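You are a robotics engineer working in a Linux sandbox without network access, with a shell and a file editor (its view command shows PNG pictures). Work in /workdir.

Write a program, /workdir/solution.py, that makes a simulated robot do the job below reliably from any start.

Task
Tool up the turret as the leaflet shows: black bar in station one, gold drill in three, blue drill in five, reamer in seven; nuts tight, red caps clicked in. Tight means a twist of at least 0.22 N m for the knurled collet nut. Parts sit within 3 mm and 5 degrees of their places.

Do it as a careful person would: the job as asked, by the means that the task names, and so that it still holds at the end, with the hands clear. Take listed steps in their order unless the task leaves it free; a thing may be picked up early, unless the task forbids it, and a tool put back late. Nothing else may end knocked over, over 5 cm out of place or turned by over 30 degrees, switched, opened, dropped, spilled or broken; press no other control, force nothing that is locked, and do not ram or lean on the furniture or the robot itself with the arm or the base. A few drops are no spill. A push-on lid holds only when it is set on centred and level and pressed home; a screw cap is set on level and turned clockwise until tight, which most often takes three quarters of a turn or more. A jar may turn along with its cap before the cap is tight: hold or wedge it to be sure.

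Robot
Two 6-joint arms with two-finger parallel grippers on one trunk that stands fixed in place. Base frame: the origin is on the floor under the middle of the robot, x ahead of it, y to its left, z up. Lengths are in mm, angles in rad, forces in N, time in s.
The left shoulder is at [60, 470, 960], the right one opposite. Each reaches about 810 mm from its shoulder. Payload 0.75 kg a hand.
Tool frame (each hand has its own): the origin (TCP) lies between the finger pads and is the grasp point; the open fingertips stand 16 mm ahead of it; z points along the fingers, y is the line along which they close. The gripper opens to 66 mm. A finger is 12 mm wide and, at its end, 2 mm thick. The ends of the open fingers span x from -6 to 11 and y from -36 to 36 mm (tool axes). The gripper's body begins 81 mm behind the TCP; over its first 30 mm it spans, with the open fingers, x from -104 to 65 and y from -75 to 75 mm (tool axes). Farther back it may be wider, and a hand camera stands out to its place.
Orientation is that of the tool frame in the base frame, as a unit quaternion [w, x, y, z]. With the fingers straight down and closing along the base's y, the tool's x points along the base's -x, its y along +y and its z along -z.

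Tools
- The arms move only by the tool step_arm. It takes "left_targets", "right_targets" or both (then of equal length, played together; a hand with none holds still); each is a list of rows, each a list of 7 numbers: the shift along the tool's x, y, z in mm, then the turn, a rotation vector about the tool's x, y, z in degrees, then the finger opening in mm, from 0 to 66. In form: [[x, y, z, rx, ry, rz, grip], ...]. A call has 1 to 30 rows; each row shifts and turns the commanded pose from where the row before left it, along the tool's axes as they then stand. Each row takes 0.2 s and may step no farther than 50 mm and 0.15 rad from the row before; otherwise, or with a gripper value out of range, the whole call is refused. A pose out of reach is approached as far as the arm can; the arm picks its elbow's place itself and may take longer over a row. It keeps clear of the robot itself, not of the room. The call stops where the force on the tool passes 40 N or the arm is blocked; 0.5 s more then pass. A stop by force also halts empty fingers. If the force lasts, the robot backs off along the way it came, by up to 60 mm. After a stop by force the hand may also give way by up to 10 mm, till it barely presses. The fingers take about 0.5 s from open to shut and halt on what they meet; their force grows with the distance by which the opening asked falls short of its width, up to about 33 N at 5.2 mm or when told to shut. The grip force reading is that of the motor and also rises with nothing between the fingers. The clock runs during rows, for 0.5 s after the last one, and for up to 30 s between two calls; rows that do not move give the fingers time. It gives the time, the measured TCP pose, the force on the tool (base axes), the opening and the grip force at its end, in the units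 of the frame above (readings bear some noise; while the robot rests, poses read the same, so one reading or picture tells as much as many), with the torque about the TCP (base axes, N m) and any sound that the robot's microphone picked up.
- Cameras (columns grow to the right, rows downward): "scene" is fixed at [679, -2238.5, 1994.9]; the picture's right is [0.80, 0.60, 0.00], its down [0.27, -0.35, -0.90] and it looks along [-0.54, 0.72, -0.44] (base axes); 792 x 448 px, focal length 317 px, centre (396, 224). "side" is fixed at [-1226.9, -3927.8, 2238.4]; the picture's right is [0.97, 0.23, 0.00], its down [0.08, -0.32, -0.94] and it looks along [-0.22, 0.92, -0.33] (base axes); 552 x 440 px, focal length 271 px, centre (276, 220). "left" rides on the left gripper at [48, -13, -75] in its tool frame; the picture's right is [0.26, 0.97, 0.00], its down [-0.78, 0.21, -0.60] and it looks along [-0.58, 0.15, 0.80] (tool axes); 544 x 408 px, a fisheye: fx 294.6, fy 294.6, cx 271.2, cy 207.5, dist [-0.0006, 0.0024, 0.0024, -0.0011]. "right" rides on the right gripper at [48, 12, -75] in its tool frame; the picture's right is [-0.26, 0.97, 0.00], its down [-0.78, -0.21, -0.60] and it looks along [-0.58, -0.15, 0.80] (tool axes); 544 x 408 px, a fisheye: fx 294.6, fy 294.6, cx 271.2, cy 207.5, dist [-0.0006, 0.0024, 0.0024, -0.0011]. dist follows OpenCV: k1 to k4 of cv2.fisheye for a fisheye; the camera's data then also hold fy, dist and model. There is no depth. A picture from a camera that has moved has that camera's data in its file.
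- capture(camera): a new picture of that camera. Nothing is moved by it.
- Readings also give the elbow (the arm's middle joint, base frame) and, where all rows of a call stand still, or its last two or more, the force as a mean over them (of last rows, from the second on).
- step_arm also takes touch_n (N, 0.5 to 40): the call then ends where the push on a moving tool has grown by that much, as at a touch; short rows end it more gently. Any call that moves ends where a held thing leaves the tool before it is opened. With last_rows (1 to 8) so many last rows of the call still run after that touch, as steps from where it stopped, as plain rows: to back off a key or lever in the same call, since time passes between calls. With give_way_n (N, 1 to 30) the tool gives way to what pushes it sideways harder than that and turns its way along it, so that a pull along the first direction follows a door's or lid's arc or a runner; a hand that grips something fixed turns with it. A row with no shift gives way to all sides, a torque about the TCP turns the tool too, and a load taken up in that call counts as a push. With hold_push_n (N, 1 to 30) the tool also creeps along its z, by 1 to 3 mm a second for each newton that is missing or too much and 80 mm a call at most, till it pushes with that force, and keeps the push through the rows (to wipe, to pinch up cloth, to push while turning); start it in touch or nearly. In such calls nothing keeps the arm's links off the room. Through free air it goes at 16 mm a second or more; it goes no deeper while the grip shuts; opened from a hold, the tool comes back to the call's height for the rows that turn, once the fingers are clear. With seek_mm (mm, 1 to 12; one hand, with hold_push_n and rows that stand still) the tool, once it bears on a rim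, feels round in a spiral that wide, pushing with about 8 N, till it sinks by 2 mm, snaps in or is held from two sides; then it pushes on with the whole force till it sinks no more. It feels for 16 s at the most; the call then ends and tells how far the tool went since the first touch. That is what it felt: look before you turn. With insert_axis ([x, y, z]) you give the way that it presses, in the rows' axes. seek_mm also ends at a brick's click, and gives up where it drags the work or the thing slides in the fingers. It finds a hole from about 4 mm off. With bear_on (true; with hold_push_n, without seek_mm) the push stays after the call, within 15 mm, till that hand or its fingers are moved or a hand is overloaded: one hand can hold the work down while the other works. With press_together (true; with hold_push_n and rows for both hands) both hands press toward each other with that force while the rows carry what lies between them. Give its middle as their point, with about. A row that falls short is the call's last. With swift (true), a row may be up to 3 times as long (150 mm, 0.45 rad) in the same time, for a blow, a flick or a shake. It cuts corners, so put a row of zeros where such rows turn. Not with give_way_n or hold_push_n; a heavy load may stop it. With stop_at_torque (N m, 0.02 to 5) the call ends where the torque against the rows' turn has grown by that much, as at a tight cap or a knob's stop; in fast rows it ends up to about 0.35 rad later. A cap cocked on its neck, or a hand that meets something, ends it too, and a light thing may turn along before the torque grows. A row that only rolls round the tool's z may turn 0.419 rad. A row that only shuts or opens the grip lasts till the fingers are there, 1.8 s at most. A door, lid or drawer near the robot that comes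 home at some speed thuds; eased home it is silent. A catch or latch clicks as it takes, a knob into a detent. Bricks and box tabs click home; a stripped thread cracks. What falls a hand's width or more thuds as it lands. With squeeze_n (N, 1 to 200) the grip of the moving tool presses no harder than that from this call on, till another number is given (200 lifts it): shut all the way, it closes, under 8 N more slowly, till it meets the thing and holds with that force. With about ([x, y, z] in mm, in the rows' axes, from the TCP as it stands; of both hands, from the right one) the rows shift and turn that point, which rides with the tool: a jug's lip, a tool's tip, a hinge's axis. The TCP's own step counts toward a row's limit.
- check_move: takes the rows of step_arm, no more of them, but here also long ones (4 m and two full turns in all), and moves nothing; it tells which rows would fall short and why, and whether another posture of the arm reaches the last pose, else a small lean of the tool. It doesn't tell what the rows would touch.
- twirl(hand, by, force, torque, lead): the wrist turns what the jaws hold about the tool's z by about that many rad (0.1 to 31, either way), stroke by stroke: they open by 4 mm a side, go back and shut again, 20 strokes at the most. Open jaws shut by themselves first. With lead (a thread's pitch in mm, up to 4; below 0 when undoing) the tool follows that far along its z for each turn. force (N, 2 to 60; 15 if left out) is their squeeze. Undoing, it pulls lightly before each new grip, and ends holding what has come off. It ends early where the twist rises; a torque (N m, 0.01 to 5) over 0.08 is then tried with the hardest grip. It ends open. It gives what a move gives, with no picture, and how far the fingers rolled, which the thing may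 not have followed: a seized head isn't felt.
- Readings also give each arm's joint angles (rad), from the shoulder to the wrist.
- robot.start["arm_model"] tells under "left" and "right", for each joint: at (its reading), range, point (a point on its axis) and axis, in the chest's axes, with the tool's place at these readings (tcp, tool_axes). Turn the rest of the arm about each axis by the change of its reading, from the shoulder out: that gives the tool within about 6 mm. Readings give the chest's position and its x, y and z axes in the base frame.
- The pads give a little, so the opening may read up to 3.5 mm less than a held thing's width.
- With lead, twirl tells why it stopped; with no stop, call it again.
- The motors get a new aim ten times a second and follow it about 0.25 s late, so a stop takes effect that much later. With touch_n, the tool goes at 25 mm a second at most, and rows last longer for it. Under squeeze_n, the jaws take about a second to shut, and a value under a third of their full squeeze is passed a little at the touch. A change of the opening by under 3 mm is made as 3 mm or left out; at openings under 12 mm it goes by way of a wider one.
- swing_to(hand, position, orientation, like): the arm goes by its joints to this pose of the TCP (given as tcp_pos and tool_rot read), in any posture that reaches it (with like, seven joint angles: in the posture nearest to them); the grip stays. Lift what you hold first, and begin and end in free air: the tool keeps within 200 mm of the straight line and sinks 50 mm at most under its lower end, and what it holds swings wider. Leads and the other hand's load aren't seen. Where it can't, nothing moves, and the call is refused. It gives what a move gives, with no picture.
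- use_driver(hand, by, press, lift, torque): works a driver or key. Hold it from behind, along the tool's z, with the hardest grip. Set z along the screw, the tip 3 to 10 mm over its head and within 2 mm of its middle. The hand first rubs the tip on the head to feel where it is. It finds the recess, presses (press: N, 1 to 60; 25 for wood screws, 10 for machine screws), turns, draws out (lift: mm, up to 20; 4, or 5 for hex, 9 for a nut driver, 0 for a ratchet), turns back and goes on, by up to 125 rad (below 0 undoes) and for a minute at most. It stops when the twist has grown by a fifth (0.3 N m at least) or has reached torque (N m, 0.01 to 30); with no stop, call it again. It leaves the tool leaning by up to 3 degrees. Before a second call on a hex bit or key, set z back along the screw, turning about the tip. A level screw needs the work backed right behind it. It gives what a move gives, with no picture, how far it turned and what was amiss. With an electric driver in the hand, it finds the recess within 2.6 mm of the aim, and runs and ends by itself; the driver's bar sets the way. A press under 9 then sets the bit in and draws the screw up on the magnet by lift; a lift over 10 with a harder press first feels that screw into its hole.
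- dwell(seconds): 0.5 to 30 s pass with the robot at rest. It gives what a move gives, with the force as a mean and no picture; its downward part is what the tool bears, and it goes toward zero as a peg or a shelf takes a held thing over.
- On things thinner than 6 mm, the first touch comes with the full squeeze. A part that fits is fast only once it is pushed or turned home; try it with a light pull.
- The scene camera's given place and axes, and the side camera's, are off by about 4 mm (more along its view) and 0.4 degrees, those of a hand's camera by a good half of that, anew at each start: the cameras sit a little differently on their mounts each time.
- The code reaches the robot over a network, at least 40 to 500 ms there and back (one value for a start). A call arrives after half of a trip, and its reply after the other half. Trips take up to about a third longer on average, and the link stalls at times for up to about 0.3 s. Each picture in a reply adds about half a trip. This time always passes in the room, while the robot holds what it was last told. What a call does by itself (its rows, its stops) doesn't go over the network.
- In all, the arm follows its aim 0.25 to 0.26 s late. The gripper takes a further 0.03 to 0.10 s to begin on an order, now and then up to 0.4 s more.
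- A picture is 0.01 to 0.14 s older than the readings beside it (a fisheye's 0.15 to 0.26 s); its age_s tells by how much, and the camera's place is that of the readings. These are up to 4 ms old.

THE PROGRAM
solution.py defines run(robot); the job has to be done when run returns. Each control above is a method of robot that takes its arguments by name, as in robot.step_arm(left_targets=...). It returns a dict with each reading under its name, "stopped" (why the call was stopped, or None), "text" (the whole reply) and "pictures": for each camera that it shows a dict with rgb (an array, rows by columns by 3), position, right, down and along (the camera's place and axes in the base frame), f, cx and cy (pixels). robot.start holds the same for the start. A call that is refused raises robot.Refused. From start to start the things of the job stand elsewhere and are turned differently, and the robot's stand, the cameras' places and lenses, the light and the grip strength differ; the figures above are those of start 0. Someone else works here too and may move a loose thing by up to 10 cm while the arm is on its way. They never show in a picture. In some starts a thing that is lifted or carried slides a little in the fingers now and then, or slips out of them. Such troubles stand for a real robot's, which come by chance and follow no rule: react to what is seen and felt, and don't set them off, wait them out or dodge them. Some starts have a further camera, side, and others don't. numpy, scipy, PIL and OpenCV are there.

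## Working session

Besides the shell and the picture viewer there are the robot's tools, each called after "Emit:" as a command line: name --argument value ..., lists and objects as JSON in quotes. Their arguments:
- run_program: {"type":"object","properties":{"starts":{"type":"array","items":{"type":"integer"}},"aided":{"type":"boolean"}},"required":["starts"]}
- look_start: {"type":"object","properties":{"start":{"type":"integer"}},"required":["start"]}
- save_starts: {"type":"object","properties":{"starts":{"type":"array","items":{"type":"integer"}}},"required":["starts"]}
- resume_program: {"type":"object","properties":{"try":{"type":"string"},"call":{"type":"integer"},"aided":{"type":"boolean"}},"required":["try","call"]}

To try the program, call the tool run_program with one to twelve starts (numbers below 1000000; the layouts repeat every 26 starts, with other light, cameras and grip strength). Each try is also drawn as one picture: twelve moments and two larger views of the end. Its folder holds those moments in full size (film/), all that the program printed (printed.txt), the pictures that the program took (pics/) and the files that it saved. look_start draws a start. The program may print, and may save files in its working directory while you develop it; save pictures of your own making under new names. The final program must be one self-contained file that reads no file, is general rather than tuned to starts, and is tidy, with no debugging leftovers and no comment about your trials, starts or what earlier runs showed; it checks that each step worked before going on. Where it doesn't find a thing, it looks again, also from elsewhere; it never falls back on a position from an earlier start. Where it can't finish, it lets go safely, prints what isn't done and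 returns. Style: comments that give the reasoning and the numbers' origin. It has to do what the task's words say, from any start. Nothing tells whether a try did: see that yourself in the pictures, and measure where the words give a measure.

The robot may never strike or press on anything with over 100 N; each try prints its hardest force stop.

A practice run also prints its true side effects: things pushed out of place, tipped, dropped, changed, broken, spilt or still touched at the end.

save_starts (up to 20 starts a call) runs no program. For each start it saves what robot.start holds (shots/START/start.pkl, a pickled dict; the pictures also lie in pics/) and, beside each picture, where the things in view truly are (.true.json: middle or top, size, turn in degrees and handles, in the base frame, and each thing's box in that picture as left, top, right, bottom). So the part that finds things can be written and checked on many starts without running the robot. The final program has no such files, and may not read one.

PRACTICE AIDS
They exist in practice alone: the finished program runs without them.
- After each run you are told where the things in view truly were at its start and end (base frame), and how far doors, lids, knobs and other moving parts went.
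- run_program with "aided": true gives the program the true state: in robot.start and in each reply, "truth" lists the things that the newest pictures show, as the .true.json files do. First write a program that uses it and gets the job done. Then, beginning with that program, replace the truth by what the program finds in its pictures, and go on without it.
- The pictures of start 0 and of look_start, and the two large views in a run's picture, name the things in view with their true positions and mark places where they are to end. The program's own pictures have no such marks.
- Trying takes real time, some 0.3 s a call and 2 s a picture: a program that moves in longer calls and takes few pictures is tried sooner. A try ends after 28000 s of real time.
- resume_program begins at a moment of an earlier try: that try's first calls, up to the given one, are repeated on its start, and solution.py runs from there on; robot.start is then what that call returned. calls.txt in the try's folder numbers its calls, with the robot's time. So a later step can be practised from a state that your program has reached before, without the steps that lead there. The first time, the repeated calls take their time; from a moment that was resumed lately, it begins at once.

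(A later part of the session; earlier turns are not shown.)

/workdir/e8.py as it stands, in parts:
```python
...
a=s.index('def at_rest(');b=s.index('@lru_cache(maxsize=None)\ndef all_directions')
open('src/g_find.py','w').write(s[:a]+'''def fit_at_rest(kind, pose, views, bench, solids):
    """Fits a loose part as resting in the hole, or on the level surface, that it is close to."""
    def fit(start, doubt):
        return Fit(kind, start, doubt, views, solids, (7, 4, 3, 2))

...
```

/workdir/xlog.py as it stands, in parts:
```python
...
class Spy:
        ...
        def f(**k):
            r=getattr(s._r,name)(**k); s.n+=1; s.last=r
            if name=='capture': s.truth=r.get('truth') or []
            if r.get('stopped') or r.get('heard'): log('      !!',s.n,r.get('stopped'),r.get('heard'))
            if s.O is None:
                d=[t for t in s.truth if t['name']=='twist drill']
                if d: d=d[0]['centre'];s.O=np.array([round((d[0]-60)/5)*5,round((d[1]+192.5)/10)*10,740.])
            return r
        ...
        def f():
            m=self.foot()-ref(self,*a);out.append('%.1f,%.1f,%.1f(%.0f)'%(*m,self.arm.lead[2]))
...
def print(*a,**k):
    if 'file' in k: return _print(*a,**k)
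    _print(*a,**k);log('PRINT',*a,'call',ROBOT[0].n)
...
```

```bash
cd /workdir && cat src/k_job.py
```

```text
# ------------------------------------------------------------------------------------ the job
class Step:
    """One part's place in the turret: how deep its foot goes into the station, or into an earlier part."""

    def __init__(self, kind, number, depth, into=None, over=None):
        self.kind, self.number, self.depth, self.into, self.over = kind, number, depth, into, over
        self.part = None
        self.done = self.clicked = False
        self.failures = 0

    def __str__(self):
        return f"the {self.kind.name} of station {self.number}"

    @property
    def ready(self):
        return all(step.done for step in (self.into, self.over) if step)

    def mouth(self, bench):
        if self.into is None:
            return Mouth(bench(station(self.number)))
        below = self.into.part
        return Mouth((below.pose if below else self.into.pose(bench))(UP * self.into.kind.length), below)

    def pose(self, bench):
        return Pose(self.mouth(bench).point - UP * self.depth)

    def is_home(self, bench, pose):
        """Whether a part with this pose is down in its seat; a nut may also be anywhere on its thread."""
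        height = pose.p[2] - self.pose(bench).p[2]
        return -2.2 - THREAD_LENGTH * (self.kind is NUT) < height < 2.2

    def accept(self, part):
        self.part, part.step = part, self

    def site(self, bench, solids):
        mouth = self.mouth(bench)
        if self.over:
            # The nut is narrowest at its top, which meets the tool's end when the foot is this far past it.
            mouth = Mouth(self.over.part.pose(UP * (self.over.kind.length - 20)), self.over.part, guides=False)
        return Site(self.kind, self.pose(bench), solids, mouth)


def leaflet_steps():
    """The steps in the leaflet's order. The depths are those of the parts' shanks and bores."""
    caps = [Step(CAP, number, 14.5) for number in (2, 4, 6, 8)]
    holders = [Step(COLLET_HOLDER, number, SHANK) for number in (7, 3)]
    collets = [Step(COLLET, holder.number, 25.0, holder) for holder in holders]
    tools = [Step(kind, collet.number, 38.0, collet) for kind, collet in zip((REAMER, GOLD_DRILL), collets)]
    nuts = [Step(NUT, holder.number, 3.0, holder, tool) for holder, tool in zip(holders, tools)]
    borers = [Step(BORING_HOLDER, number, SHANK) for number in (5, 1)]
    sleeves = [Step(SLEEVE, borer.number, 29.0, borer) for borer in borers]
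    bars = [Step(kind, sleeve.number, 39.0, sleeve) for kind, sleeve in zip((BLUE_DRILL, BLACK_BAR), sleeves)]
    return caps + holders + collets + tools + nuts + borers + sleeves + bars


MOST_FAILURES = 7
AWKWARD = 7.0  # a cost above this means a stretched arm or little room


class Job:
    def __init__(self, robot):
        self.rig = Rig(robot)
        self.scout = Scout(self.rig)
        self.steps = leaflet_steps()
        self.carry = None
        self.lost = 0  # parts that a thorough search has not brought to light
        self.stocktakings = 0

    @property
    def loose(self):
        return [part for part in self.scout.parts if not part.step]

    @property
    def slots(self):
        """Holes for a tool to stand in, as mouth and depth: its rack's, and collets and sleeves that are empty."""
        bench, depth = self.scout.bench, RACKS["tool rack"][1] - TOOL_SLOTS[0][2]
        return [(Mouth(bench(slot + UP * depth)), depth) for slot in TOOL_SLOTS] + [
            (step.mouth(bench), step.depth) for step in self.steps if step.kind in TOOLS and step.ready and not step.part]

    def neighbours(self, part, count):
        """The part itself and so many of the loose ones nearest to it."""
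        return sorted(self.loose, key=lambda other: norm(other.middle - part.middle))[:count + 1]

    def source(self, part, more=()):
        return Site(part.kind, part.pose, self.scout.solids([part]) + list(more))

    def fit_at(self, step, views, highest):
        """The best fit of the step's part on its axis, from its seat up to that much higher."""
        pose, solids = step.pose(self.scout.bench), self.scout.solids([step.part, self.carry and self.carry.part])
        doubt = np.diag(spread([0.8, 0.8, 2.0], 1.0) ** 2)
        fits = [Fit(step.kind, pose.shifted(UP * up), doubt, views, solids)
                for up in np.arange(-THREAD_LENGTH * (step.kind is NUT), highest, 3.0)]
        return max(fits, key=lambda fit: fit.merit + 0.08 * step.is_home(self.scout.bench, fit.pose))

    def review(self, views):
        """Brings what is known about the turret up to date."""
        scout = self.scout
        for step in reversed(self.steps):
            # What lies under another part hardly shows, but it is there as long as that one is.
            covered = any(other.part and step in (other.into, other.over) for other in self.steps)
            if step.part and not covered and scout.is_gone(step.part, views):
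                scout.parts.remove(step.part)
                step.part, step.done = None, False
        for step in self.steps:
            if step.ready and not step.part and step.kind in scout.missing():
                near = views_of(step.mouth(scout.bench).point + 10 * UP, views, scout.solids())
                fit = near and self.fit_at(step, near, step.depth + 6)
                if fit and fit.merit > SURE:
                    scout.parts.append(Part(step.kind, fit.pose))
                    if step.is_home(scout.bench, fit.pose) and (step.clicked or step.kind is not CAP):
                        step.accept(scout.parts[-1])

    def take_stock(self):
        """Finds all the parts anew; while some are missing, it looks again from elsewhere."""
        scout, views, self.carry = self.scout, [], None
        self.stocktakings += 1
        for distance, swing, effort in ((320, 0.25 * (self.stocktakings % 3 - 1), 60), (270, 0.5, 90), (250, -0.5, 300)):
            views += scout.survey(distance, swing)
            scout.find_leaflet(views)
            scout.parts = [part for part in scout.parts if part.step]
            self.review(views)
            scout.find_loose(views, [Pose(mouth.point - UP * depth) for mouth, depth in self.slots], effort)
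            if len(scout.missing()) <= self.lost:
                break
        self.lost = len(scout.missing())

    def best_way(self, parts, site_for, best=None, anyhow=False):
        """The cheapest way for one of the parts to its site: cost, first carry, part and site; or None."""
        for part in parts:
            site, source = site_for(part), self.source(part)
            source = makeshift(self.rig, source) if anyhow else source
            way = first_leg(self.rig, source, site, self.slots, best[0] if best else math.inf)
            best = (*way, part, site) if way else best
        return best

    def move(self, part, leg):
        self.carry = Carry(self.scout, part, leg.hold)
        self.carry.take(leg.source, leg.taking)
        self.carry.put(leg.target, leg.target.options[leg.hold.key])

    def set_aside(self, part, neighbour=None):
        """Moves a part to where it can still be taken when the turret is complete, and the neighbour too."""
        bench, best = self.scout.bench, None
        source = self.source(part)
        built = [rod for step in self.steps if step.kind is not part.kind for rod in step.kind.rods(step.pose(bench))]
        for site in standing_rests(part.kind, bench, source.solids + built * part.kind.stands, self.slots):
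            later = taking_cost(self.rig, site)
            if neighbour and later < AWKWARD:
                solids = self.scout.solids([part, neighbour]) + part.solids(site.pose)
                later = max(later, taking_cost(self.rig, Site(neighbour.kind, neighbour.pose, solids)) / 2)
            way = later < AWKWARD and norm(site.pose.p - part.pose.p) > 20 and first_leg(
                self.rig, source, site, [], best[0] - later if best else math.inf)
            best = (way[0] + later, way[1]) if way else best
        if best:
            self.move(part, best[1])
        return bool(best)

    def drag(self, part, cost, limit):
        """Drags a part over the table to where taking it costs less, with a tool dipped into its bore.

        The limit is on the cost of reaching it with the tool. Returns whether the part was dragged.
        """
        scout = self.scout
        if not part.kind.bore or part.pose.R[2, 2] < 0.99 or abs(part.pose.p[2] - scout.bench.p[2]) > 1:
            return False
        dipped = Pose(part.pose(UP * (part.kind.length - DIP)))
        for _ in range(3):
            way = self.best_way([stick for stick in self.loose if stick.kind in TOOLS],
                                lambda stick: Site(stick.kind, dipped, scout.solids([stick]), limit=limit))
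            if way is None:
                break
            _, leg, stick, site = way
            if leg.target is not site:
                self.move(stick, leg)
                continue
            end = best_drag(self.rig, leg, Site(part.kind, part.pose, scout.solids([part, stick])), cost - LEG_COST)
            if end is None:
                break
            self.carry = Carry(scout, stick, leg.hold)
            self.carry.take(leg.source, leg.taking)
            self.carry.bring_over(site, site.options[leg.hold.key])
            self.carry.drag(part, end)
            self.carry.put_away(self.slots)
            return True
        return False

    def draw_near(self):
        """Parts behind the turret can only be got at while it is still low, so they are seen to early."""
        for part in self.loose:
            cost = taking_cost(self.rig, Site(part.kind, part.pose, self.scout.solids(self.loose)))
            if cost > 2 * AWKWARD:
                self.drag(part, cost, AWKWARD + 1)

    def candidates(self, step):
        """The loose parts that a step can use. One that is already part of the way in is the one to go on with."""
        parts, place = [part for part in self.loose if part.kind is step.kind], step.pose(self.scout.bench).p
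        return [part for part in parts if norm((part.middle - place)[:2]) < 8] or parts

    def make_way(self, step):
        """Moves aside the parts that lie on the step's place, or that it would put out of reach."""
        pose = step.pose(self.scout.bench)
        balls, rods = placed(step.kind.balls, pose), step.kind.rods(pose)
        for part in self.loose:
            if self.candidates(step) == [part]:
                continue
            if min(clearance(balls + [0, 0, up, 0], part.solids()) for up in (0, 20, 40)) < 4:
                if not self.set_aside(part):
                    raise Trouble(f"a {part.kind.name} is in the way")
            elif norm((part.middle - pose.p)[:2]) < 230 and part.kind.stands:
                after = taking_cost(self.rig, self.source(part, rods))
                if after > AWKWARD and after > taking_cost(self.rig, self.source(part)) + 0.5:
                    self.set_aside(part)

    def uncover(self, part):
        """Makes a part easier to take, by moving a neighbour or dragging it off; returns whether it could."""
        cost = taking_cost(self.rig, self.source(part))
        for other in self.neighbours(part, 5)[1:]:
            freed = taking_cost(self.rig, Site(part.kind, part.pose, self.scout.solids([part, other])))
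            if other.kind.stands and freed + LEG_COST < cost and self.set_aside(other, part):
                return True
        return cost > 2 * AWKWARD and self.drag(part, cost, math.inf)

    def shove(self, part):
        """Pushes a part that the fingers cannot get round to where they can, or makes room for that; returns whether it could."""
        if part.kind.lowest(part.pose)[2] > self.scout.bench.p[2] + 4:
            return False
        for other in self.neighbours(part, 3):
            best = best_shove(self.rig, Site(part.kind, part.pose, self.scout.solids([part, other])))
            if best and other is part:
                shove(self.scout, part, *best)
                self.take_stock()
                return True
            if best and self.set_aside(other):
                return True
        return False

    def fetch(self, step):
        """Brings the handiest part of its kind to the step's place."""
        def site_for(part):
            return step.site(self.scout.bench, self.scout.solids([part]))

        for _ in range(6):
            parts = self.candidates(step)
            best = self.best_way(parts, site_for)
            if (best is None or best[0] > 2 * LEG_COST) and any(map(self.uncover, parts)):
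                continue
            if best is None or best[0] > 5 * LEG_COST:
                best = self.best_way(parts, site_for, best, anyhow=True)
            if best is None and any(map(self.shove, parts)):
                continue
            if best is None:
                raise Trouble("there is no way to fetch it" if parts else "it is not to be found")
            _, leg, part, target = best
            try:
                self.move(part, leg)
            finally:
                if self.carry.site is target:
                    step.clicked = self.carry.clicked
            if leg.target is target:
                return part
        raise Trouble("it is still on its way")

    def screw_on(self, step):
        scout, seat = self.scout, step.pose(self.scout.bench).shifted(-UP * THREAD_LENGTH)
        fit = self.fit_at(step, run_down(scout, step.part, seat), 13)
        step.part.pose = fit.pose
        if fit.merit < PRESENT or fit.pose.p[2] > seat.p[2] + 2.5:
            raise Trouble("it has not come down its thread")
        tighten(scout, step.part, seat)

    def do(self, step):
        scout = self.scout
        if step.part is None:
            # The right hand can pass a tool to the left one only once there is a collet to stand it in.
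            if step.failures < 2 and (step is self.steps[0] or step.kind in TOOLS):
                self.draw_near()
            self.make_way(step)
            part = self.fetch(step)
            fit = self.fit_at(step, [scout.look(self.carry.hand)], 13)
            part.pose = fit.pose
            if fit.merit < PRESENT or not step.is_home(scout.bench, fit.pose):
                raise Trouble("it is not seen in its seat")
            if step.kind is CAP and not step.clicked:
                raise Trouble("it has not clicked in")
            step.accept(part)
        if step.kind is NUT:
            self.screw_on(step)
        step.done = True

    def free_hand(self, hand):
        """Puts down what the hand holds, or lets go of what it grips."""
        rig, arm = self.rig, self.rig.arms[hand]
        for _ in range(3):
            if arm.load and self.carry.holds:
                try:
                    self.carry.put_away(self.slots)
                except Trouble as trouble:
                    rig.note_setback()
                    print(f"Putting down the {self.carry.kind.name}: {trouble}.")
        if arm.load and self.carry.holds:
            self.carry.lower(self.scout.bench.p[2])
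        if arm.load or arm.grip == 0:
            let_go(rig, hand, arm.opening + 14, bool(self.carry and self.carry.approach and self.carry.approach.steep))

    def withdraw(self):
        """Gets both hands empty and out of the way; returns whether that worked."""
        for attempt in range(4):
            try:
                for hand in HANDS:
                    self.free_hand(hand)
                for hand in HANDS[::(-1) ** attempt]:
                    if attempt > 1:
                        self.rig.glide(hand, backed_off(self.rig.tool(hand), 15).shifted(15 * UP), rest=1)
                    self.scout.park(hand)
                return True
            except Trouble as trouble:
                print(f"Withdrawing: {trouble}.")
        return False

    def work(self):
        """Does the steps in their order. After any trouble the whole bench is looked over again."""
        known, checked, mishaps = False, False, 0
        while mishaps < 6:
            step = None
            try:
                if not self.scout.calibrated:
                    self.scout.find_bench()
                if not known:
                    self.take_stock()
                    known = True
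                # A step that keeps failing waits for the others; they may clear the way for it.
                step = min((step for step in self.steps if step.ready and not step.done and step.failures < MOST_FAILURES),
                           key=lambda step: step.failures // 4, default=None)
                if step:
                    checked = False
                    self.do(step)
                elif checked:
                    return
                else:
                    checked, self.carry = True, None
                    self.review(self.scout.round_turret())
                    known = len(self.scout.missing()) <= self.lost
            except Trouble as trouble:
                print(f"At {step}: {trouble}." if step else f"Looking round: {trouble}.")
                if step:
                    step.failures += 1
                else:
                    mishaps += 1
                known = isinstance(trouble, Surprise)
                self.rig.note_setback()
                mishaps += not self.withdraw()


def run(robot):
    job = Job(robot)
    job.work()
    job.withdraw()
    left = [str(step) for step in job.steps if not step.done]
    print("Not done: " + "; ".join(left) + "." if left else "The turret is tooled up.")
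```

```bash
cd /workdir && for s in 203 206 207 210; do echo "== $s"; cat runs/063_start$s/printed.txt; tail -n 8 runs/063_start$s/log.txt | cut -c1-260; ls runs/063_start$s/pics | wc -l; ls -la --time-style=full-iso runs/063_start$s/.link | tail -n 4; ls -la runs/063_start$s/*.pkl | tail -n 3; done; df -h /workdir | tail -1; du -sh runs; free -m
```

```text
== 203
At the collet holder of station 3: forced drop.
At the collet holder of station 3: it is not to be found.
REVIEW red2 0.78/486 red4 0.79/610 red6 0.79/580 red8 0.79/512 col7 0.69/870
CLOSE [-34.9 -41.   90.5] [85, 86, 87]
CLOSE [-167.9 -589.6   40.9] [88, 89, 90]
REVIEW red2 0.79/580 red4 0.74/559 red6 0.79/580 red8 0.76/583 col7 0.69/870
STOCK missing ['collet holder'] odd [] call 377
STATE 6 call 377 t 726.4
DO the collet holder of station 3 3 f 1
PRINT At the collet holder of station 3: it is not to be found. call 377
226
-rw-r--r-- 1 agent agent  3508 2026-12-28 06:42:14.378146741 +0000 call98
-rw-r--r-- 1 agent agent    63 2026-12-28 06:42:16.691236705 +0000 call99
-rw-r--r-- 1 agent agent     6 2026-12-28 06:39:25.384959974 +0000 pid
-rw-r--r-- 1 agent agent     0 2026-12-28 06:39:25.734141527 +0000 up
-rw-r--r-- 1 agent agent 44976 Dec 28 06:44 runs/063_start203/state_4.pkl
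-rw-r--r-- 1 agent agent 46834 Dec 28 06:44 runs/063_start203/state_5.pkl
-rw-r--r-- 1 agent agent 73912 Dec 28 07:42 runs/063_start203/state_6.pkl
== 206
At the collet nut of station 7: forced drop.
DROP collet nut row 11 [-60.  114.2 165.4]
      !! 509 None thud
PRINT At the collet nut of station 7: forced drop. call 510
REVIEW red2 0.73/278 red4 0.76/557 red6 0.76/504 red8 0.71/414 col7 0.66/289 col3 0.63/588 spr7 0.61/152 spr3 0.59/229 rea7 0.69/137 gol3 0.58/335
CLOSE [210.7 156.8  40.9] [103, 104, 105]
REVIEW red2 0.74/465 red4 0.76/596 red6 0.75/590 red8 0.72/526 col7 0.67/797 col3 0.66/828 spr7 0.56/298 spr3 0.56/297 rea7 0.73/295 gol3 0.58/423
CLOSE [210.5 157.7  41.2] [124, 125, 126]
REVIEW red2 0.73/586 red4 0.76/596 red6 0.75/590 red8 0.71/598 col7 0.65/773 col3 0.67/739 spr7 0.58/373 spr3 0.59/380 rea7 0.74/363 gol3 0.59/389
294
-rw-r--r-- 1 agent agent   185 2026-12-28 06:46:42.210155022 +0000 call98
-rw-r--r-- 1 agent agent   183 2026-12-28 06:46:43.230155054 +0000 call99
-rw-r--r-- 1 agent agent     4 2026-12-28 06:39:46.748554127 +0000 pid
-rw-r--r-- 1 agent agent     0 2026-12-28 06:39:47.050142186 +0000 up
-rw-r--r-- 1 agent agent 55644 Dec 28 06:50 runs/063_start206/state_7.pkl
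-rw-r--r-- 1 agent agent 58634 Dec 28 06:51 runs/063_start206/state_8.pkl
-rw-r--r-- 1 agent agent 62190 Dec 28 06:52 runs/063_start206/state_9.pkl
== 207
At the red cap of station 4: forced drop.
PRINT At the red cap of station 4: forced drop. call 112
REVIEW red2 0.80/469
REVIEW red2 0.80/551
REVIEW red2 0.76/562
STOCK missing ['red cap'] odd [] call 229
STATE 2 call 229 t 469.3
DO the red cap of station 4 4 f 1
TAKE red cap right lean 50 h26 spin 130 open 46 cost 1.0 [-174.  -362.7    0.6] lift 22.0 call 229 t 469.3
188
-rw-r--r-- 1 agent agent    63 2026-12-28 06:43:15.019647342 +0000 call98
-rw-r--r-- 1 agent agent   102 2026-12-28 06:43:16.554618401 +0000 call99
-rw-r--r-- 1 agent agent     4 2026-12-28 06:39:48.348293462 +0000 pid
-rw-r--r-- 1 agent agent     0 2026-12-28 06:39:48.646142235 +0000 up
-rw-r--r-- 1 agent agent 35846 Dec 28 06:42 runs/063_start207/state_0.pkl
-rw-r--r-- 1 agent agent 38836 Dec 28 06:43 runs/063_start207/state_1.pkl
-rw-r--r-- 1 agent agent 67619 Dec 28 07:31 runs/063_start207/state_2.pkl
== 210
At the red cap of station 4: a red cap has been moved.
At the collet holder of station 7: forced drop.
REVIEW red2 0.76/546 red4 0.78/552 red6 0.78/500 red8 0.80/593
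CLOSE [-171.8   72.2   13. ] [113, 114, 115]
REVIEW red2 0.74/587 red4 0.78/552 red6 0.78/500 red8 0.76/576
CLOSE [-171.9   72.1   13.1] [133, 134, 135]
STOCK missing ['collet holder'] odd [('reducing sleeve', array([-172.,   72.,   13.]), 81)] call 403
STATE 6 call 403 t 925.0
DO the collet holder of station 7 7 f 1
TAKE collet holder left lean 60 h65 spin 60 open 48 cost 3.5 [145.7 170.8  -0.6] lift 22.0 call 403 t 925.0
280
-rw-r--r-- 1 agent agent   269 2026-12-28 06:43:57.506603198 +0000 call98
-rw-r--r-- 1 agent agent   102 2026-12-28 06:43:58.327437303 +0000 call99
-rw-r--r-- 1 agent agent     4 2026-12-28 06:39:46.319186245 +0000 pid
-rw-r--r-- 1 agent agent     0 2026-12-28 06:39:46.630142173 +0000 up
-rw-r--r-- 1 agent agent 56780 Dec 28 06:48 runs/063_start210/state_4.pkl
-rw-r--r-- 1 agent agent 59204 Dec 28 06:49 runs/063_start210/state_5.pkl
-rw-r--r-- 1 agent agent 77792 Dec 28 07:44 runs/063_start210/state_6.pkl
/dev/vda        252G  9.0G   73G  12% /
7.4G	runs
               total        used        free      shared  buff/cache   available
Mem:            3984         408        3390          13         459        3576
Swap:              0           0           0
```

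```bash
cd /workdir && cat > t92.py <<'EOF'
import os,sys,glob
for d in sorted(glob.glob('runs/%s_start*'%sys.argv[1])):
    fs=[(os.path.getmtime(f),os.path.basename(f)) for f in glob.glob(d+'/.link/*')]
    fs.sort()
    gaps=sorted([(round(b[0]-a[0]),a[1],b[1]) for a,b in zip(fs,fs[1:])],reverse=True)[:4]
    print(d[-8:],len(fs),round(fs[-1][0]-fs[0][0]) if fs else None,gaps,[f[1] for f in fs[-2:]])
EOF
python3 t92.py 063; python3 t85.py 063 | cut -c1-200 | head -60
```

```text
start200 0 None [] []
start201 0 None [] []
start202 0 None [] []
start203 758 1798443748 [(1798439965, 'answer99', 'pid'), (2080, 'call377', 'call378'), (842, 'call327', 'call328'), (351, 'call293', 'call294')] ['call377', 'call378']
start204 0 None [] []
start205 0 None [] []
start206 1274 1798443808 [(1798439987, 'answer99', 'pid'), (1867, 'call635', 'call636'), (580, 'call595', 'call596'), (321, 'call551', 'call552')] ['call635', 'call636']
start207 462 1798443116 [(1798439988, 'answer99', 'pid'), (1840, 'call229', 'call230'), (655, 'call191', 'call192'), (261, 'call153', 'call154')] ['call229', 'call230']
start209 0 None [] []
start210 810 1798443853 [(1798439986, 'answer99', 'pid'), (1861, 'call403', 'call404'), (706, 'call361', 'call362'), (239, 'call317', 'call318')] ['call403', 'call404']
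start211 0 None [] []
start214 0 None [] []
runs/063_start200 [495.  20. 740.]
  S6 collet holder row 13 [ -5.5 -87.1 99.2] -> [((6, -143, 23), 90)] | found [('6,-143,23', '90')]  | ok
  S9 spring collet row 15 [ 12.6 -88.4 144.1] -> [((5, -267, 11), 84)] | found [('5,-266,11', '83')]  | ok
  S14 collet nut row 9 [-37. 164.7 154.8] -> [((3, 423, 13), 180)] | found [('3,423,13', '180')]  | ok
  S18 boring holder row 15 [-149.9 223.3 313.2] -> [((-160, 207, 23), 90)] | found [('-160,207,23', '90')]  | ok
runs/063_start201 [495. -30. 740.]
  S5 red cap row 17 [-53.3 59. 73.5] -> [((-59, 52, 73), 88)] | found [('-60,52,76', '89')]  | ok
  S9 collet holder row 10 [-62.6 114.7 89. ] -> [((-68, 200, 23), 90)] | found [('-68,199,23', '91')]  | ok
  S11 spring collet row 7 [-96.6 -84.3 84.7] -> [((-119, -83, 19), 0)] | found []  | ok
  S19 boring holder row 7 [ 44.1 286.6 102.1] -> [((-179, 208, 23), 90)] | found [('-180,207,24', '91')]  | ok
  S24 black bar row 6 [-74.3 -68.5 131.7] -> [((-135, -144, 6), 90)] | found [('-135,-144,6', '90')]  | the right arm was stopped in row 1 (righ
  S25 black bar NATURAL -> [((-132, -140, 6), 90)] | found [('-131,-140,6', '90')]  | ok
runs/063_start202 [495. -30. 740.]
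  S5 collet holder row 2 [ 81. 118.5 92.2] -> [((171, 42, 38), 180)] | found [('171,42,38', '180')]  | ok
  S11 spring collet row 10 [-44.8 -38.4 135.8] -> [((-190, 66, 11), 83)] | found [('-190,66,12', '86')]  | ok
  S14 collet nut row 10 [-15.7 36.6 234.3] -> [((-217, -134, -727), 180)] | found [] ['collet nut'] | okTraceback (most recent call last):
  File "/workdir/t85.py", line 6, in <module>
    L=open(d+'/log.txt').read().split('\n');V=pickle.load(open(d+'/views.pkl','rb'));O=V[-1]['O'];print(d,O)
                                                          ~~~~^^^^^^^^^^^^^^^^^^^^^
FileNotFoundError: [Errno 2] No such file or directory: 'runs/063_start203/views.pkl'
```

```bash
cd /workdir && cat t83.py; cat off.py; cat dev.py; cat ed.py; ls t*.py | wc -l; cat t87.py
```

```text
# refind loose parts from the last 18 views before a state; compare with truth
from off import *
KN={'boring holder':BORING_HOLDER,'collet holder':COLLET_HOLDER,'reducing sleeve':SLEEVE,'spring collet':COLLET,'knurled collet nut':NUT,'blanking cap':CAP,'twist drill':GOLD_DRILL,'boring bar':BLACK_BAR,'reamer':REAMER,'short spot drill':BLUE_DRILL}
import re
for run in sys.argv[1:]:
    job=job_from(f'runs/{run}/state_0.pkl');sc=job.scout;B=sc.bench
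    call=int(re.search(r'STATE 0 call (\d+)',open(f'runs/{run}/log.txt').read())[1])
    D=pickle.load(open(f'runs/{run}/views.pkl','rb'));D=[d for d in D if d['call']<=call][12:];W=[]
    for d in D:
        d['pic']=dict(d['pic'],rgb=cv2.imdecode(d['pic']['jpg'],1));v=View(d['hand'],d['pic'],d['q'],d['opening']);v.mount=Pose(*d['mount']);v.place(B@Pose(*d['camera']),v.mount);v.mask_fingers(v.mount)
        v.blockers=[Balls('o',np.c_[B(d['other']),d['otherr']])];W.append(v)
    T={(t['name'],tuple(t['centre'])):t for d in D for t in d['truth'] if t['name'] in KN};O=D[-1]['O']
    sc.close_ups=lambda p:(print('    close',B.inv()(p).round()),[])[1]
    old=list(sc.parts);sc.parts=[];t0=time.time();sc.find_loose(W,[Pose(m.point-UP*d) for m,d in job.slots],60)
    def errs(parts):
        out=[]
        for p in parts:
            m=B.inv()(p.middle)+O;t=min((t for t in T.values() if KN[t['name']] is p.kind),key=lambda t:norm(t['centre']-m))
            out.append((norm(t['centre']-m),abs(angle_between(p.pose.R[:,2],UP)/DEG-t['tilt']),p.kind.name))
        return out
    for nm,P in(('old',old),('new',sc.parts)):
        E=errs(P);print(run,nm,len(P),'t%.0f'%(time.time()-t0),'mean %.1f'%np.mean([e[0] for e in E]),[(round(e[0],1),round(e[1]),e[2]) for e in E if e[0]>2.5 or e[1]>4])
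    if len(sys.argv)==2:
        print([(t['centre'],t['tilt']) for t in T.values() if t['name']=='spring collet'])
        for P in (old,sc.parts): print([((B.inv()(p.middle)+O).round(),p.pose.R[:,2].round(2)) for p in P if p.kind is COLLET])
        for p in sc.parts:
            if p.kind is COLLET:
                S=sc.solids([p]);near=views_of(p.middle,W,S)
                for ax in (UP,-UP):
                    f=Fit(COLLET,COLLET.resting(ax,p.middle*[1,1,0]+UP*B.p[2]),STANDING,near,S,(7,4,3,2));print(len(near),ax,(B.inv()(f.middle)+O).round(1),round(f.merit,2),f.count)
        import dev
        osp=dev.search_part
        def sp(kind,spot,dirs,views,solids,bench,tries):
            r=osp(kind,spot,dirs,views,solids,bench,tries)
            if kind is COLLET and max(f.merit for f in r)>.4: print('spot',(B.inv()(spot)+O).round(),len(views),[((B.inv()(f.middle)+O).round(),round(angle_between(f.pose.R[:,2],UP)/DEG),round(f.merit,2)) for f in r])
            return r
        dev.search_part=sp;sc.parts=[];sc.find_loose(W,[Pose(m.point-UP*d) for m,d in job.slots],60)
from dev import *
exec(open('/workdir/state.py').read())
class Fake:
    Refused=Exception
    def __init__(s):
        s.start=pickle.load(open('/workdir/shots/5/start.pkl','rb'))
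KINDS={k.name:k for k in KIT}
def job_from(path):
    job=Job(Fake());set_state(job,pickle.load(open(path,'rb')))
    for h in HANDS: job.rig.arms[h].q=PARKED.copy()
    return job
def nearest(balls,solids,n=3):
    out=[]
    for s in solids:
        d=s.distance(balls[:,:3])-balls[:,3];i=d.argmin();out.append((round(float(d[i]),1),s.name,int(i),balls[i].round()))
    return sorted(out,key=lambda t:t[0])[:n]
import glob,pickle,sys,time,json
for f in sorted(glob.glob('/workdir/src/*.py')): exec(compile(open(f).read(),f,'exec'))
from mont import mont
np.set_printoptions(precision=2,suppress=True,linewidth=200)
def given(p): return Pose(p['position'],Rotation.from_matrix(np.array([p['right'],p['down'],p['along']]).T).as_matrix())
def mounts_of(S): return {h:forward(h,np.array(S['arm_model'][h]['at'])[REAL_JOINTS]).inv()@given(S['pictures'][h]) for h in HANDS}
def load(run):
    L=pickle.load(open(f'runs/{run}/log.pkl','rb'));S=L[0][2];M=mounts_of(S);V=[]
    for n,k,r in L:
        for h,p in r['pictures'].items():
            if h in HANDS:
                q=np.array(r[h+'_joint angles'])[REAL_JOINTS]
                v=View(h,p,q,r[h+'_gripper_width']);v.given=given(p);v.reply=r;V.append(v)
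    return S,M,V
def draw(v,E=None,cam=None,s=1.8,gamma=1,mask=False,col=(0,255,0)):
    im=cv2.resize((255*(v.rgb[...,::-1]/255)**gamma).astype(np.uint8),None,fx=s,fy=s,interpolation=cv2.INTER_CUBIC)
    if mask:
        m=cv2.resize(v.free*255,im.shape[1::-1]);im[cv2.Canny(m,50,100)>0]=(0,0,255)
    if E is not None: dots(im,v,E.points,cam,s,col)
    return im
def dots(im,v,X,cam=None,s=1.8,col=(0,255,0)):
    for u in (v.project(X,cam)+.5)*s-.5:
        if np.abs(u).max()<5000: cv2.circle(im,(int(round(u[0]*8)),int(round(u[1]*8))),6,col,-1,cv2.LINE_AA,3)
def views(run):
    out=[]
    for d in pickle.load(open(f'runs/{run}/views.pkl','rb')):
        d['pic']=dict(d['pic'],rgb=cv2.imdecode(d['pic']['jpg'],1)) if 'jpg' in d['pic'] else d['pic'];v=View(d['hand'],d['pic'],d['q'],d['opening']);v.mount=Pose(*d['mount']);v.place(Pose(*d['camera']),v.mount);v.mask_fingers(v.mount);v.anchored=d['anchored'];v.d=d
        v.blockers=[Balls('o',np.c_[d['other'],d['otherr']])] if d.get('other') is not None else []
        out.append(v)
    return out
def crop(v,c,half=45,size=300,gamma=.8):
    """virtual pinhole looking at c, upright"""
    z=unit(c-v.camera.p);x=unit(cross(z,UP)) if abs(z[2])<.999 else np.array([0,1.,0]);y=cross(z,x)
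    g=(np.arange(size)+.5)/size*2*half-half
    P=c+g[None,:,None]*x+g[:,None,None]*y
    im=sample(v.rgb,v.project(P),cv2.INTER_CUBIC)
    d=norm(c-v.camera.p)
    def pr(X):
        Y=X-v.camera.p;k=d/(Y@z);return (np.stack([Y@x*k,Y@y*k],-1)+half)/(2*half)*size-.5
    return (255*(im[...,::-1]/255)**gamma).astype(np.uint8).copy(),pr
def pts(im,U,col=(0,255,0),r=5):
    for u in U:
        if np.abs(u).max()<5000: cv2.circle(im,(int(round(u[0]*8)),int(round(u[1]*8))),r,col,-1,cv2.LINE_AA,3)
KN={'boring holder':BORING_HOLDER,'collet holder':COLLET_HOLDER,'reducing sleeve':SLEEVE,'spring collet':COLLET,'knurled collet nut':NUT,'blanking cap':CAP,'twist drill':GOLD_DRILL,'boring bar':BLACK_BAR,'reamer':REAMER,'short spot drill':BLUE_DRILL}
def truth_of(V):
    T={(t['name'],tuple(t['centre'])):t for v in V for t in v.d['truth'] or []}
    d=[t for t in T.values() if t['name']=='twist drill'][0]['centre']
    O=np.array([round((d[0]-60)/5)*5,round((d[1]+192.5)/10)*10,740.])
    return [dict(t,c=np.array(t['centre'])-O,kind=KN.get(t['name']),foot=t['foot_top_z'][0]-740) for t in T.values()]
def sub(f,a,b,n=1):
    f='/workdir/'+f;s=open(f).read();assert s.count(a)==n,(f,a,s.count(a));open(f,'w').write(s.replace(a,b))
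77
# re-find after a drop: survey views before state S
from off import *
import re
FC=[('061_start190',12,REAMER,(72,-310,39)),('061_start196',16,REAMER,(-29,-253,28)),('061_start196',10,COLLET,(-32,59,73)),('061_start198',4,CAP,(56,-63,90)),
('061_start196',28,BLUE_DRILL,(11,-111,6)),('061_start198',17,GOLD_DRILL,(-2,-208,34)),('061_start187',16,NUT,(-131,320,13)),('061_start187',24,BLUE_DRILL,(97,-141,6)),('061_start182',11,GOLD_DRILL,(158,-155,6)),('061_start182',19,SLEEVE,(-60,-37,82))]
def setup(run,s):
    L=open(f'runs/{run}/log.txt').read().split('\n');i=next(k for k,l in enumerate(L) if l.startswith(f'STATE {s} '))
    c1=int(L[i].split()[3]);c0=int(next(l for l in L[i::-1] if l.startswith('PRINT')).split()[-1])
    job=job_from(f'runs/{run}/state_{s}.pkl');sc=job.scout;B=sc.bench
    D=pickle.load(open(f'runs/{run}/views.pkl','rb'));V=[]
    for n,d in enumerate(D):
        if c0<d['call']<=c1:
            d['pic']=dict(d['pic'],rgb=cv2.imdecode(d['pic']['jpg'],1));v=View(d['hand'],d['pic'],d['q'],d['opening']);m=Pose(*d['mount']);v.place(B@Pose(*d['camera']),m);v.mask_fingers(m)
            v.blockers=[Balls('o',np.c_[B(d['other']),d['otherr']])] if d.get('other') is not None else [];v.d=d;v.index=n;V.append(v)
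    return job,V
if __name__=='__main__':
  ims=[]
  for k in map(int,sys.argv[1:]):
    run,s,kind,c=FC[k];job,V=setup(run,s);sc=job.scout;B=sc.bench;c=B(c)
    old=[p for p in job.loose if p.kind is kind and angle_between(p.pose.R[:,2],UP)>.05 or norm(p.middle-c)<25]
    sc.parts=[p for p in sc.parts if p not in old];solids=sc.solids()
    for v in V: v.backdrop=Backdrop(v,B,solids,sc.wood[v.hand])
    near=views_of(c,V,solids) or views_of(c,V,[]);t=time.time()
    F=search_part(kind,c,all_directions(),near,solids,B,6);t=time.time()-t
    F=[fit_at_rest(kind,f.pose,near,B,solids) for f in F]
    cl=Clutter(V,B,solids);cl.strike_off(s for s in solids if isinstance(s,Rod));sp=list(cl.spots(50))
    print(k,run,s,kind.name,'views',len(V),[v.index for v in near],'t%.1f'%t,'spots',len(sp),'near',[(i,round(norm((p-c)[:2]))) for i,p in enumerate(sp) if norm((p-c)[:2])<45])
    for f in sorted(F,key=lambda f:-f.merit)[:3]: print('     a%.2f c%.2f n%d'%(f.agrees,f.coloured,f.count),f.middle-c,f.pose.R[:,2])
    for p in old:
        f=fit_at_rest(kind,p.pose,views_of(p.middle,V,solids) or V[:1],B,solids);print('   old a%.2f c%.2f n%d'%(f.agrees,f.coloured,f.count),B.inv()(f.middle),f.pose.R[:,2],'leaflet frame',(B@sc.leaflet).inv()(f.middle))
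    row=[crop(v,c,70,240)[0] for v in near[:5]];ims.append(np.hstack(row+[np.zeros((240,240,3),np.uint8)]*(5-len(row))))
  cv2.imwrite('v/a.png',np.vstack(ims))
```

```bash
cd /workdir && sed -i 's/V=pickle.load(open(d+.\/views.pkl.,.rb.));/V=pickle.load(open(d+"\/views.pkl","rb")) if __import__("os").path.exists(d+"\/views.pkl") else None\n    if V is None: continue\n    /' t85.py && python3 t85.py 063 | cut -c1-200 | tail -n +13; for s in 203 206 207 210; do grep -h DROP runs/063_start$s/log.txt; done
```

```text
runs/063_start202 [495. -30. 740.]
  S5 collet holder row 2 [ 81. 118.5 92.2] -> [((171, 42, 38), 180)] | found [('171,42,38', '180')]  | ok
  S11 spring collet row 10 [-44.8 -38.4 135.8] -> [((-190, 66, 11), 83)] | found [('-190,66,12', '86')]  | ok
  S14 collet nut row 10 [-15.7 36.6 234.3] -> [((-217, -134, -727), 180)] | found [] ['collet nut'] | ok
runs/063_start204 [495. -30. 740.]
  S6 collet holder row 16 [ 36.5 -23.3 118.2] -> [((265, -115, 23), 90)] | found [('266,-115,22', '89')]  | there is no way to fetch it. call 350
  S12 collet nut row 14 [-43.5 121.2 209. ] -> [((440, 2378, -727), 180)] | found [] ['collet nut'] | ok
  S14 boring holder row 3 [-75.9 305.2 47.9] -> [((-85, 317, 35), 0)] | found [('-26,452,35', '180')]  | ok
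  S21 black bar row 11 [-83.6 -3.4 131. ] -> [((16, -10, 72), 90)] | found [('16,-10,70', '87')]  | ok
runs/063_start205 [495. -30. 740.]
  S6 collet holder row 14 [-16.2 -82.8 104.7] -> [((9, -150, 23), 90)] | found [('9,-150,23', '90')]  | the collet holder is not where it was. c
  S9 spring collet NATURAL -> [((156, -316, 11), 83)] | found [('156,-316,12', '82')]  | the right arm was stopped in row 3 (righ
  S10 spring collet NATURAL -> [((149, -152, 11), 83)] | found [('156,-313,12', '80'), ('149,-152,11', '83')]  | the spring collet has shifted too far in
  S13 spring collet row 21 [ 5.4 -202.5 215.6] -> [((14, -247, 11), 83)] | found [('14,-246,12', '82')]  | ok
  S18 collet nut row 23 [ 47. -8.5 201.7] -> [((128, 124, 13), 0)] | found []  | ok
  S20 boring holder row 23 [-174.7 -132.4 31.6] -> [((-186, 9, 35), 180)] | found [('202,283,35', '180'), ('-186,9,35', '180')]  | ok
  S22 boring holder row 18 [-151.4 75.1 64.2] -> [((-173, 91, 35), 180)] | found [('-172,91,35', '180')]  | ok
runs/063_start209 [445.  20. 740.]
  S5 collet holder row 10 [-6.4 80.5 88.5] -> [((0, 57, 84), 69)] | found [('-124,184,23', '90'), ('1,57,84', '69')]  | the fingers did not close on the collet 
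  S13 collet nut row 10 [ 74.3 299.2 132. ] -> [((20, 219, 57), 180)] | found [('20,219,56', '180')]  | ok
  S15 collet nut row 27 [-86.9 283.9 44. ] -> [((-80, 324, 13), 0)] | found []  | ok
runs/063_start211 [545.  20. 740.]
  S6 collet holder row 16 [ -3.9 -78.2 103. ] -> [((9, -63, 100), 0)] | found []  | ok
  S9 spring collet row 18 [ 3.3 -118.2 139.3] -> [((5, -143, 19), 0)] | found []  | ok
  S14 collet nut row 18 [ 4.2 -79.4 198.7] -> [((-27, -47, 83), 90)] | found [('-27,-47,83', '90')]  | ok
  S16 boring holder row 13 [ -0.7 246.8 148. ] -> [((31, 140, 35), 180)] | found [('31,140,35', '180')]  | ok
runs/063_start214 [445.  20. 740.]
  S5 collet holder row 9 [ 69.2 299.4 82. ] -> [((69, 303, 82), 0)] | found [('-28,399,23', '91')]  | ok
  S8 spring collet NATURAL -> [((185, -261, 19), 0)] | found []  | ok
  S16 boring holder row 8 [-116.5 220.4 66. ] -> [((-821, 783, -717), 90)] | found [] ['boring holder'] | it is not to be found. call 1195
DROP collet holder row 22 [  0.4 -62.8  86.1]
DROP collet nut row 11 [-60.  114.2 165.4]
DROP red cap row 2 [-161.8 -235.8   32.5]
DROP collet holder row 12 [-42.3 178.8  85.9]
```

```bash
cd /workdir && ls runs/063_start203/pics | tail -n 6; python3 - <<'EOF'
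import glob,cv2,numpy as np
for s in (203,210):
    fs=sorted(glob.glob(f'runs/063_start{s}/pics/*.png'))
    print(len(fs),fs[-1])
EOF
grep -n "CLOSE\|DROP\|STOCK" runs/063_start{203,210,207,206}/log.txt | cut -c1-200
```

```text
421_right.json
421_right.png
423_right.json
423_right.png
425_right.json
425_right.png
113 runs/063_start203/pics/425_right.png
140 runs/063_start210/pics/451_right.png
runs/063_start203/log.txt:2:STOCK missing [] odd [] call 57
runs/063_start203/log.txt:67:DROP collet holder row 22 [  0.4 -62.8  86.1]
runs/063_start203/log.txt:71:CLOSE [-34.9 -41.   90.5] [85, 86, 87]
runs/063_start203/log.txt:72:CLOSE [-167.9 -589.6   40.9] [88, 89, 90]
runs/063_start203/log.txt:74:STOCK missing ['collet holder'] odd [] call 377
runs/063_start210/log.txt:2:CLOSE [-121.7  -95.7   13.9] [28, 29, 30]
runs/063_start210/log.txt:3:STOCK missing [] odd [('red cap', array([-122.,  -96.,   14.]), 68)] call 68
runs/063_start210/log.txt:21:CLOSE [-121.7  -95.7   14.1] [56, 57, 58]
runs/063_start210/log.txt:22:STOCK missing [] odd [('red cap', array([-122.,  -96.,   14.]), 68)] call 152
runs/063_start210/log.txt:65:DROP collet holder row 12 [-42.3 178.8  85.9]
runs/063_start210/log.txt:70:CLOSE [-171.8   72.2   13. ] [113, 114, 115]
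runs/063_start210/log.txt:72:CLOSE [-171.9   72.1   13.1] [133, 134, 135]
runs/063_start210/log.txt:73:STOCK missing ['collet holder'] odd [('reducing sleeve', array([-172.,   72.,   13.]), 81)] call 403
runs/063_start207/log.txt:2:STOCK missing [] odd [] call 61
runs/063_start207/log.txt:22:DROP red cap row 2 [-161.8 -235.8   32.5]
runs/063_start207/log.txt:27:STOCK missing ['red cap'] odd [] call 229
runs/063_start206/log.txt:2:CLOSE [210.7 156.9  40.8] [28, 29, 30]
runs/063_start206/log.txt:3:STOCK missing [] odd [('boring holder', array([211., 157.,  41.]), 152)] call 68
runs/063_start206/log.txt:126:DROP collet nut row 11 [-60.  114.2 165.4]
runs/063_start206/log.txt:130:CLOSE [210.7 156.8  40.9] [103, 104, 105]
runs/063_start206/log.txt:132:CLOSE [210.5 157.7  41.2] [124, 125, 126]
```

```bash
cd /workdir && python3 - <<'EOF'
import glob,cv2,numpy as np
def m(s,idx):
    fs=sorted(glob.glob(f'runs/063_start{s}/pics/*_left.png')+glob.glob(f'runs/063_start{s}/pics/*_right.png'))
    fs=[f for f in fs if not f.split('/')[-1].startswith('000')]
    out=[]
    for i in idx:
        im=cv2.imread(fs[i]);cv2.putText(im,f'{s} {i}',(5,20),0,.6,(0,255,255),2);out.append(im)
    return np.hstack(out)
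cv2.imwrite('v/a.png',np.vstack([m(203,[85,86,87]),m(210,[113,114,115])]))
EOF
sed -n 60,76p runs/063_start203/log.txt | cut -c1-220
```

```text
 AT the collet holder of station 7 v [50] a0.70 c1.00 n211 [ 0.7 -0.2 25.3] home True T[-0.9 -0.1  0.9] t0/1 y-160 t 427.6
STATE 5 call 241 t 427.6
DO the collet holder of station 3 3 f 0
TAKE collet holder left lean 30 h65 spin 200 open 48 cost 0.2 [-151.1  372.9   -0.2] lift 22.0 call 241 t 427.6
  confirm v [51] [0] a0.69 c1.00 flip-0.47 d [ 0.4  0.  -0.1] T[-0.5  0.3  0.5] t0/0 y-57
  look v52(free) a0.70 n179 dfoot [0.  1.  0.3] dax 0.5 corr [0. 0. 0.] T[-0.2 -0.8  0.3] t0/1 y-57
 PUT [  0.  -83.   25.5] spin 315 cost 0.0 lift 62.0 w 30.8 call 253
DROP collet holder row 22 [  0.4 -62.8  86.1]
PRINT At the collet holder of station 3: forced drop. call 256
REVIEW red2 0.79/265 red4 0.74/590 red6 0.80/564 red8 0.76/240 col7 0.69/949
REVIEW red2 0.78/486 red4 0.79/610 red6 0.79/580 red8 0.79/512 col7 0.69/870
CLOSE [-34.9 -41.   90.5] [85, 86, 87]
CLOSE [-167.9 -589.6   40.9] [88, 89, 90]
REVIEW red2 0.79/580 red4 0.74/559 red6 0.79/580 red8 0.76/583 col7 0.69/870
STOCK missing ['collet holder'] odd [] call 377
STATE 6 call 377 t 726.4
DO the collet holder of station 3 3 f 1
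```

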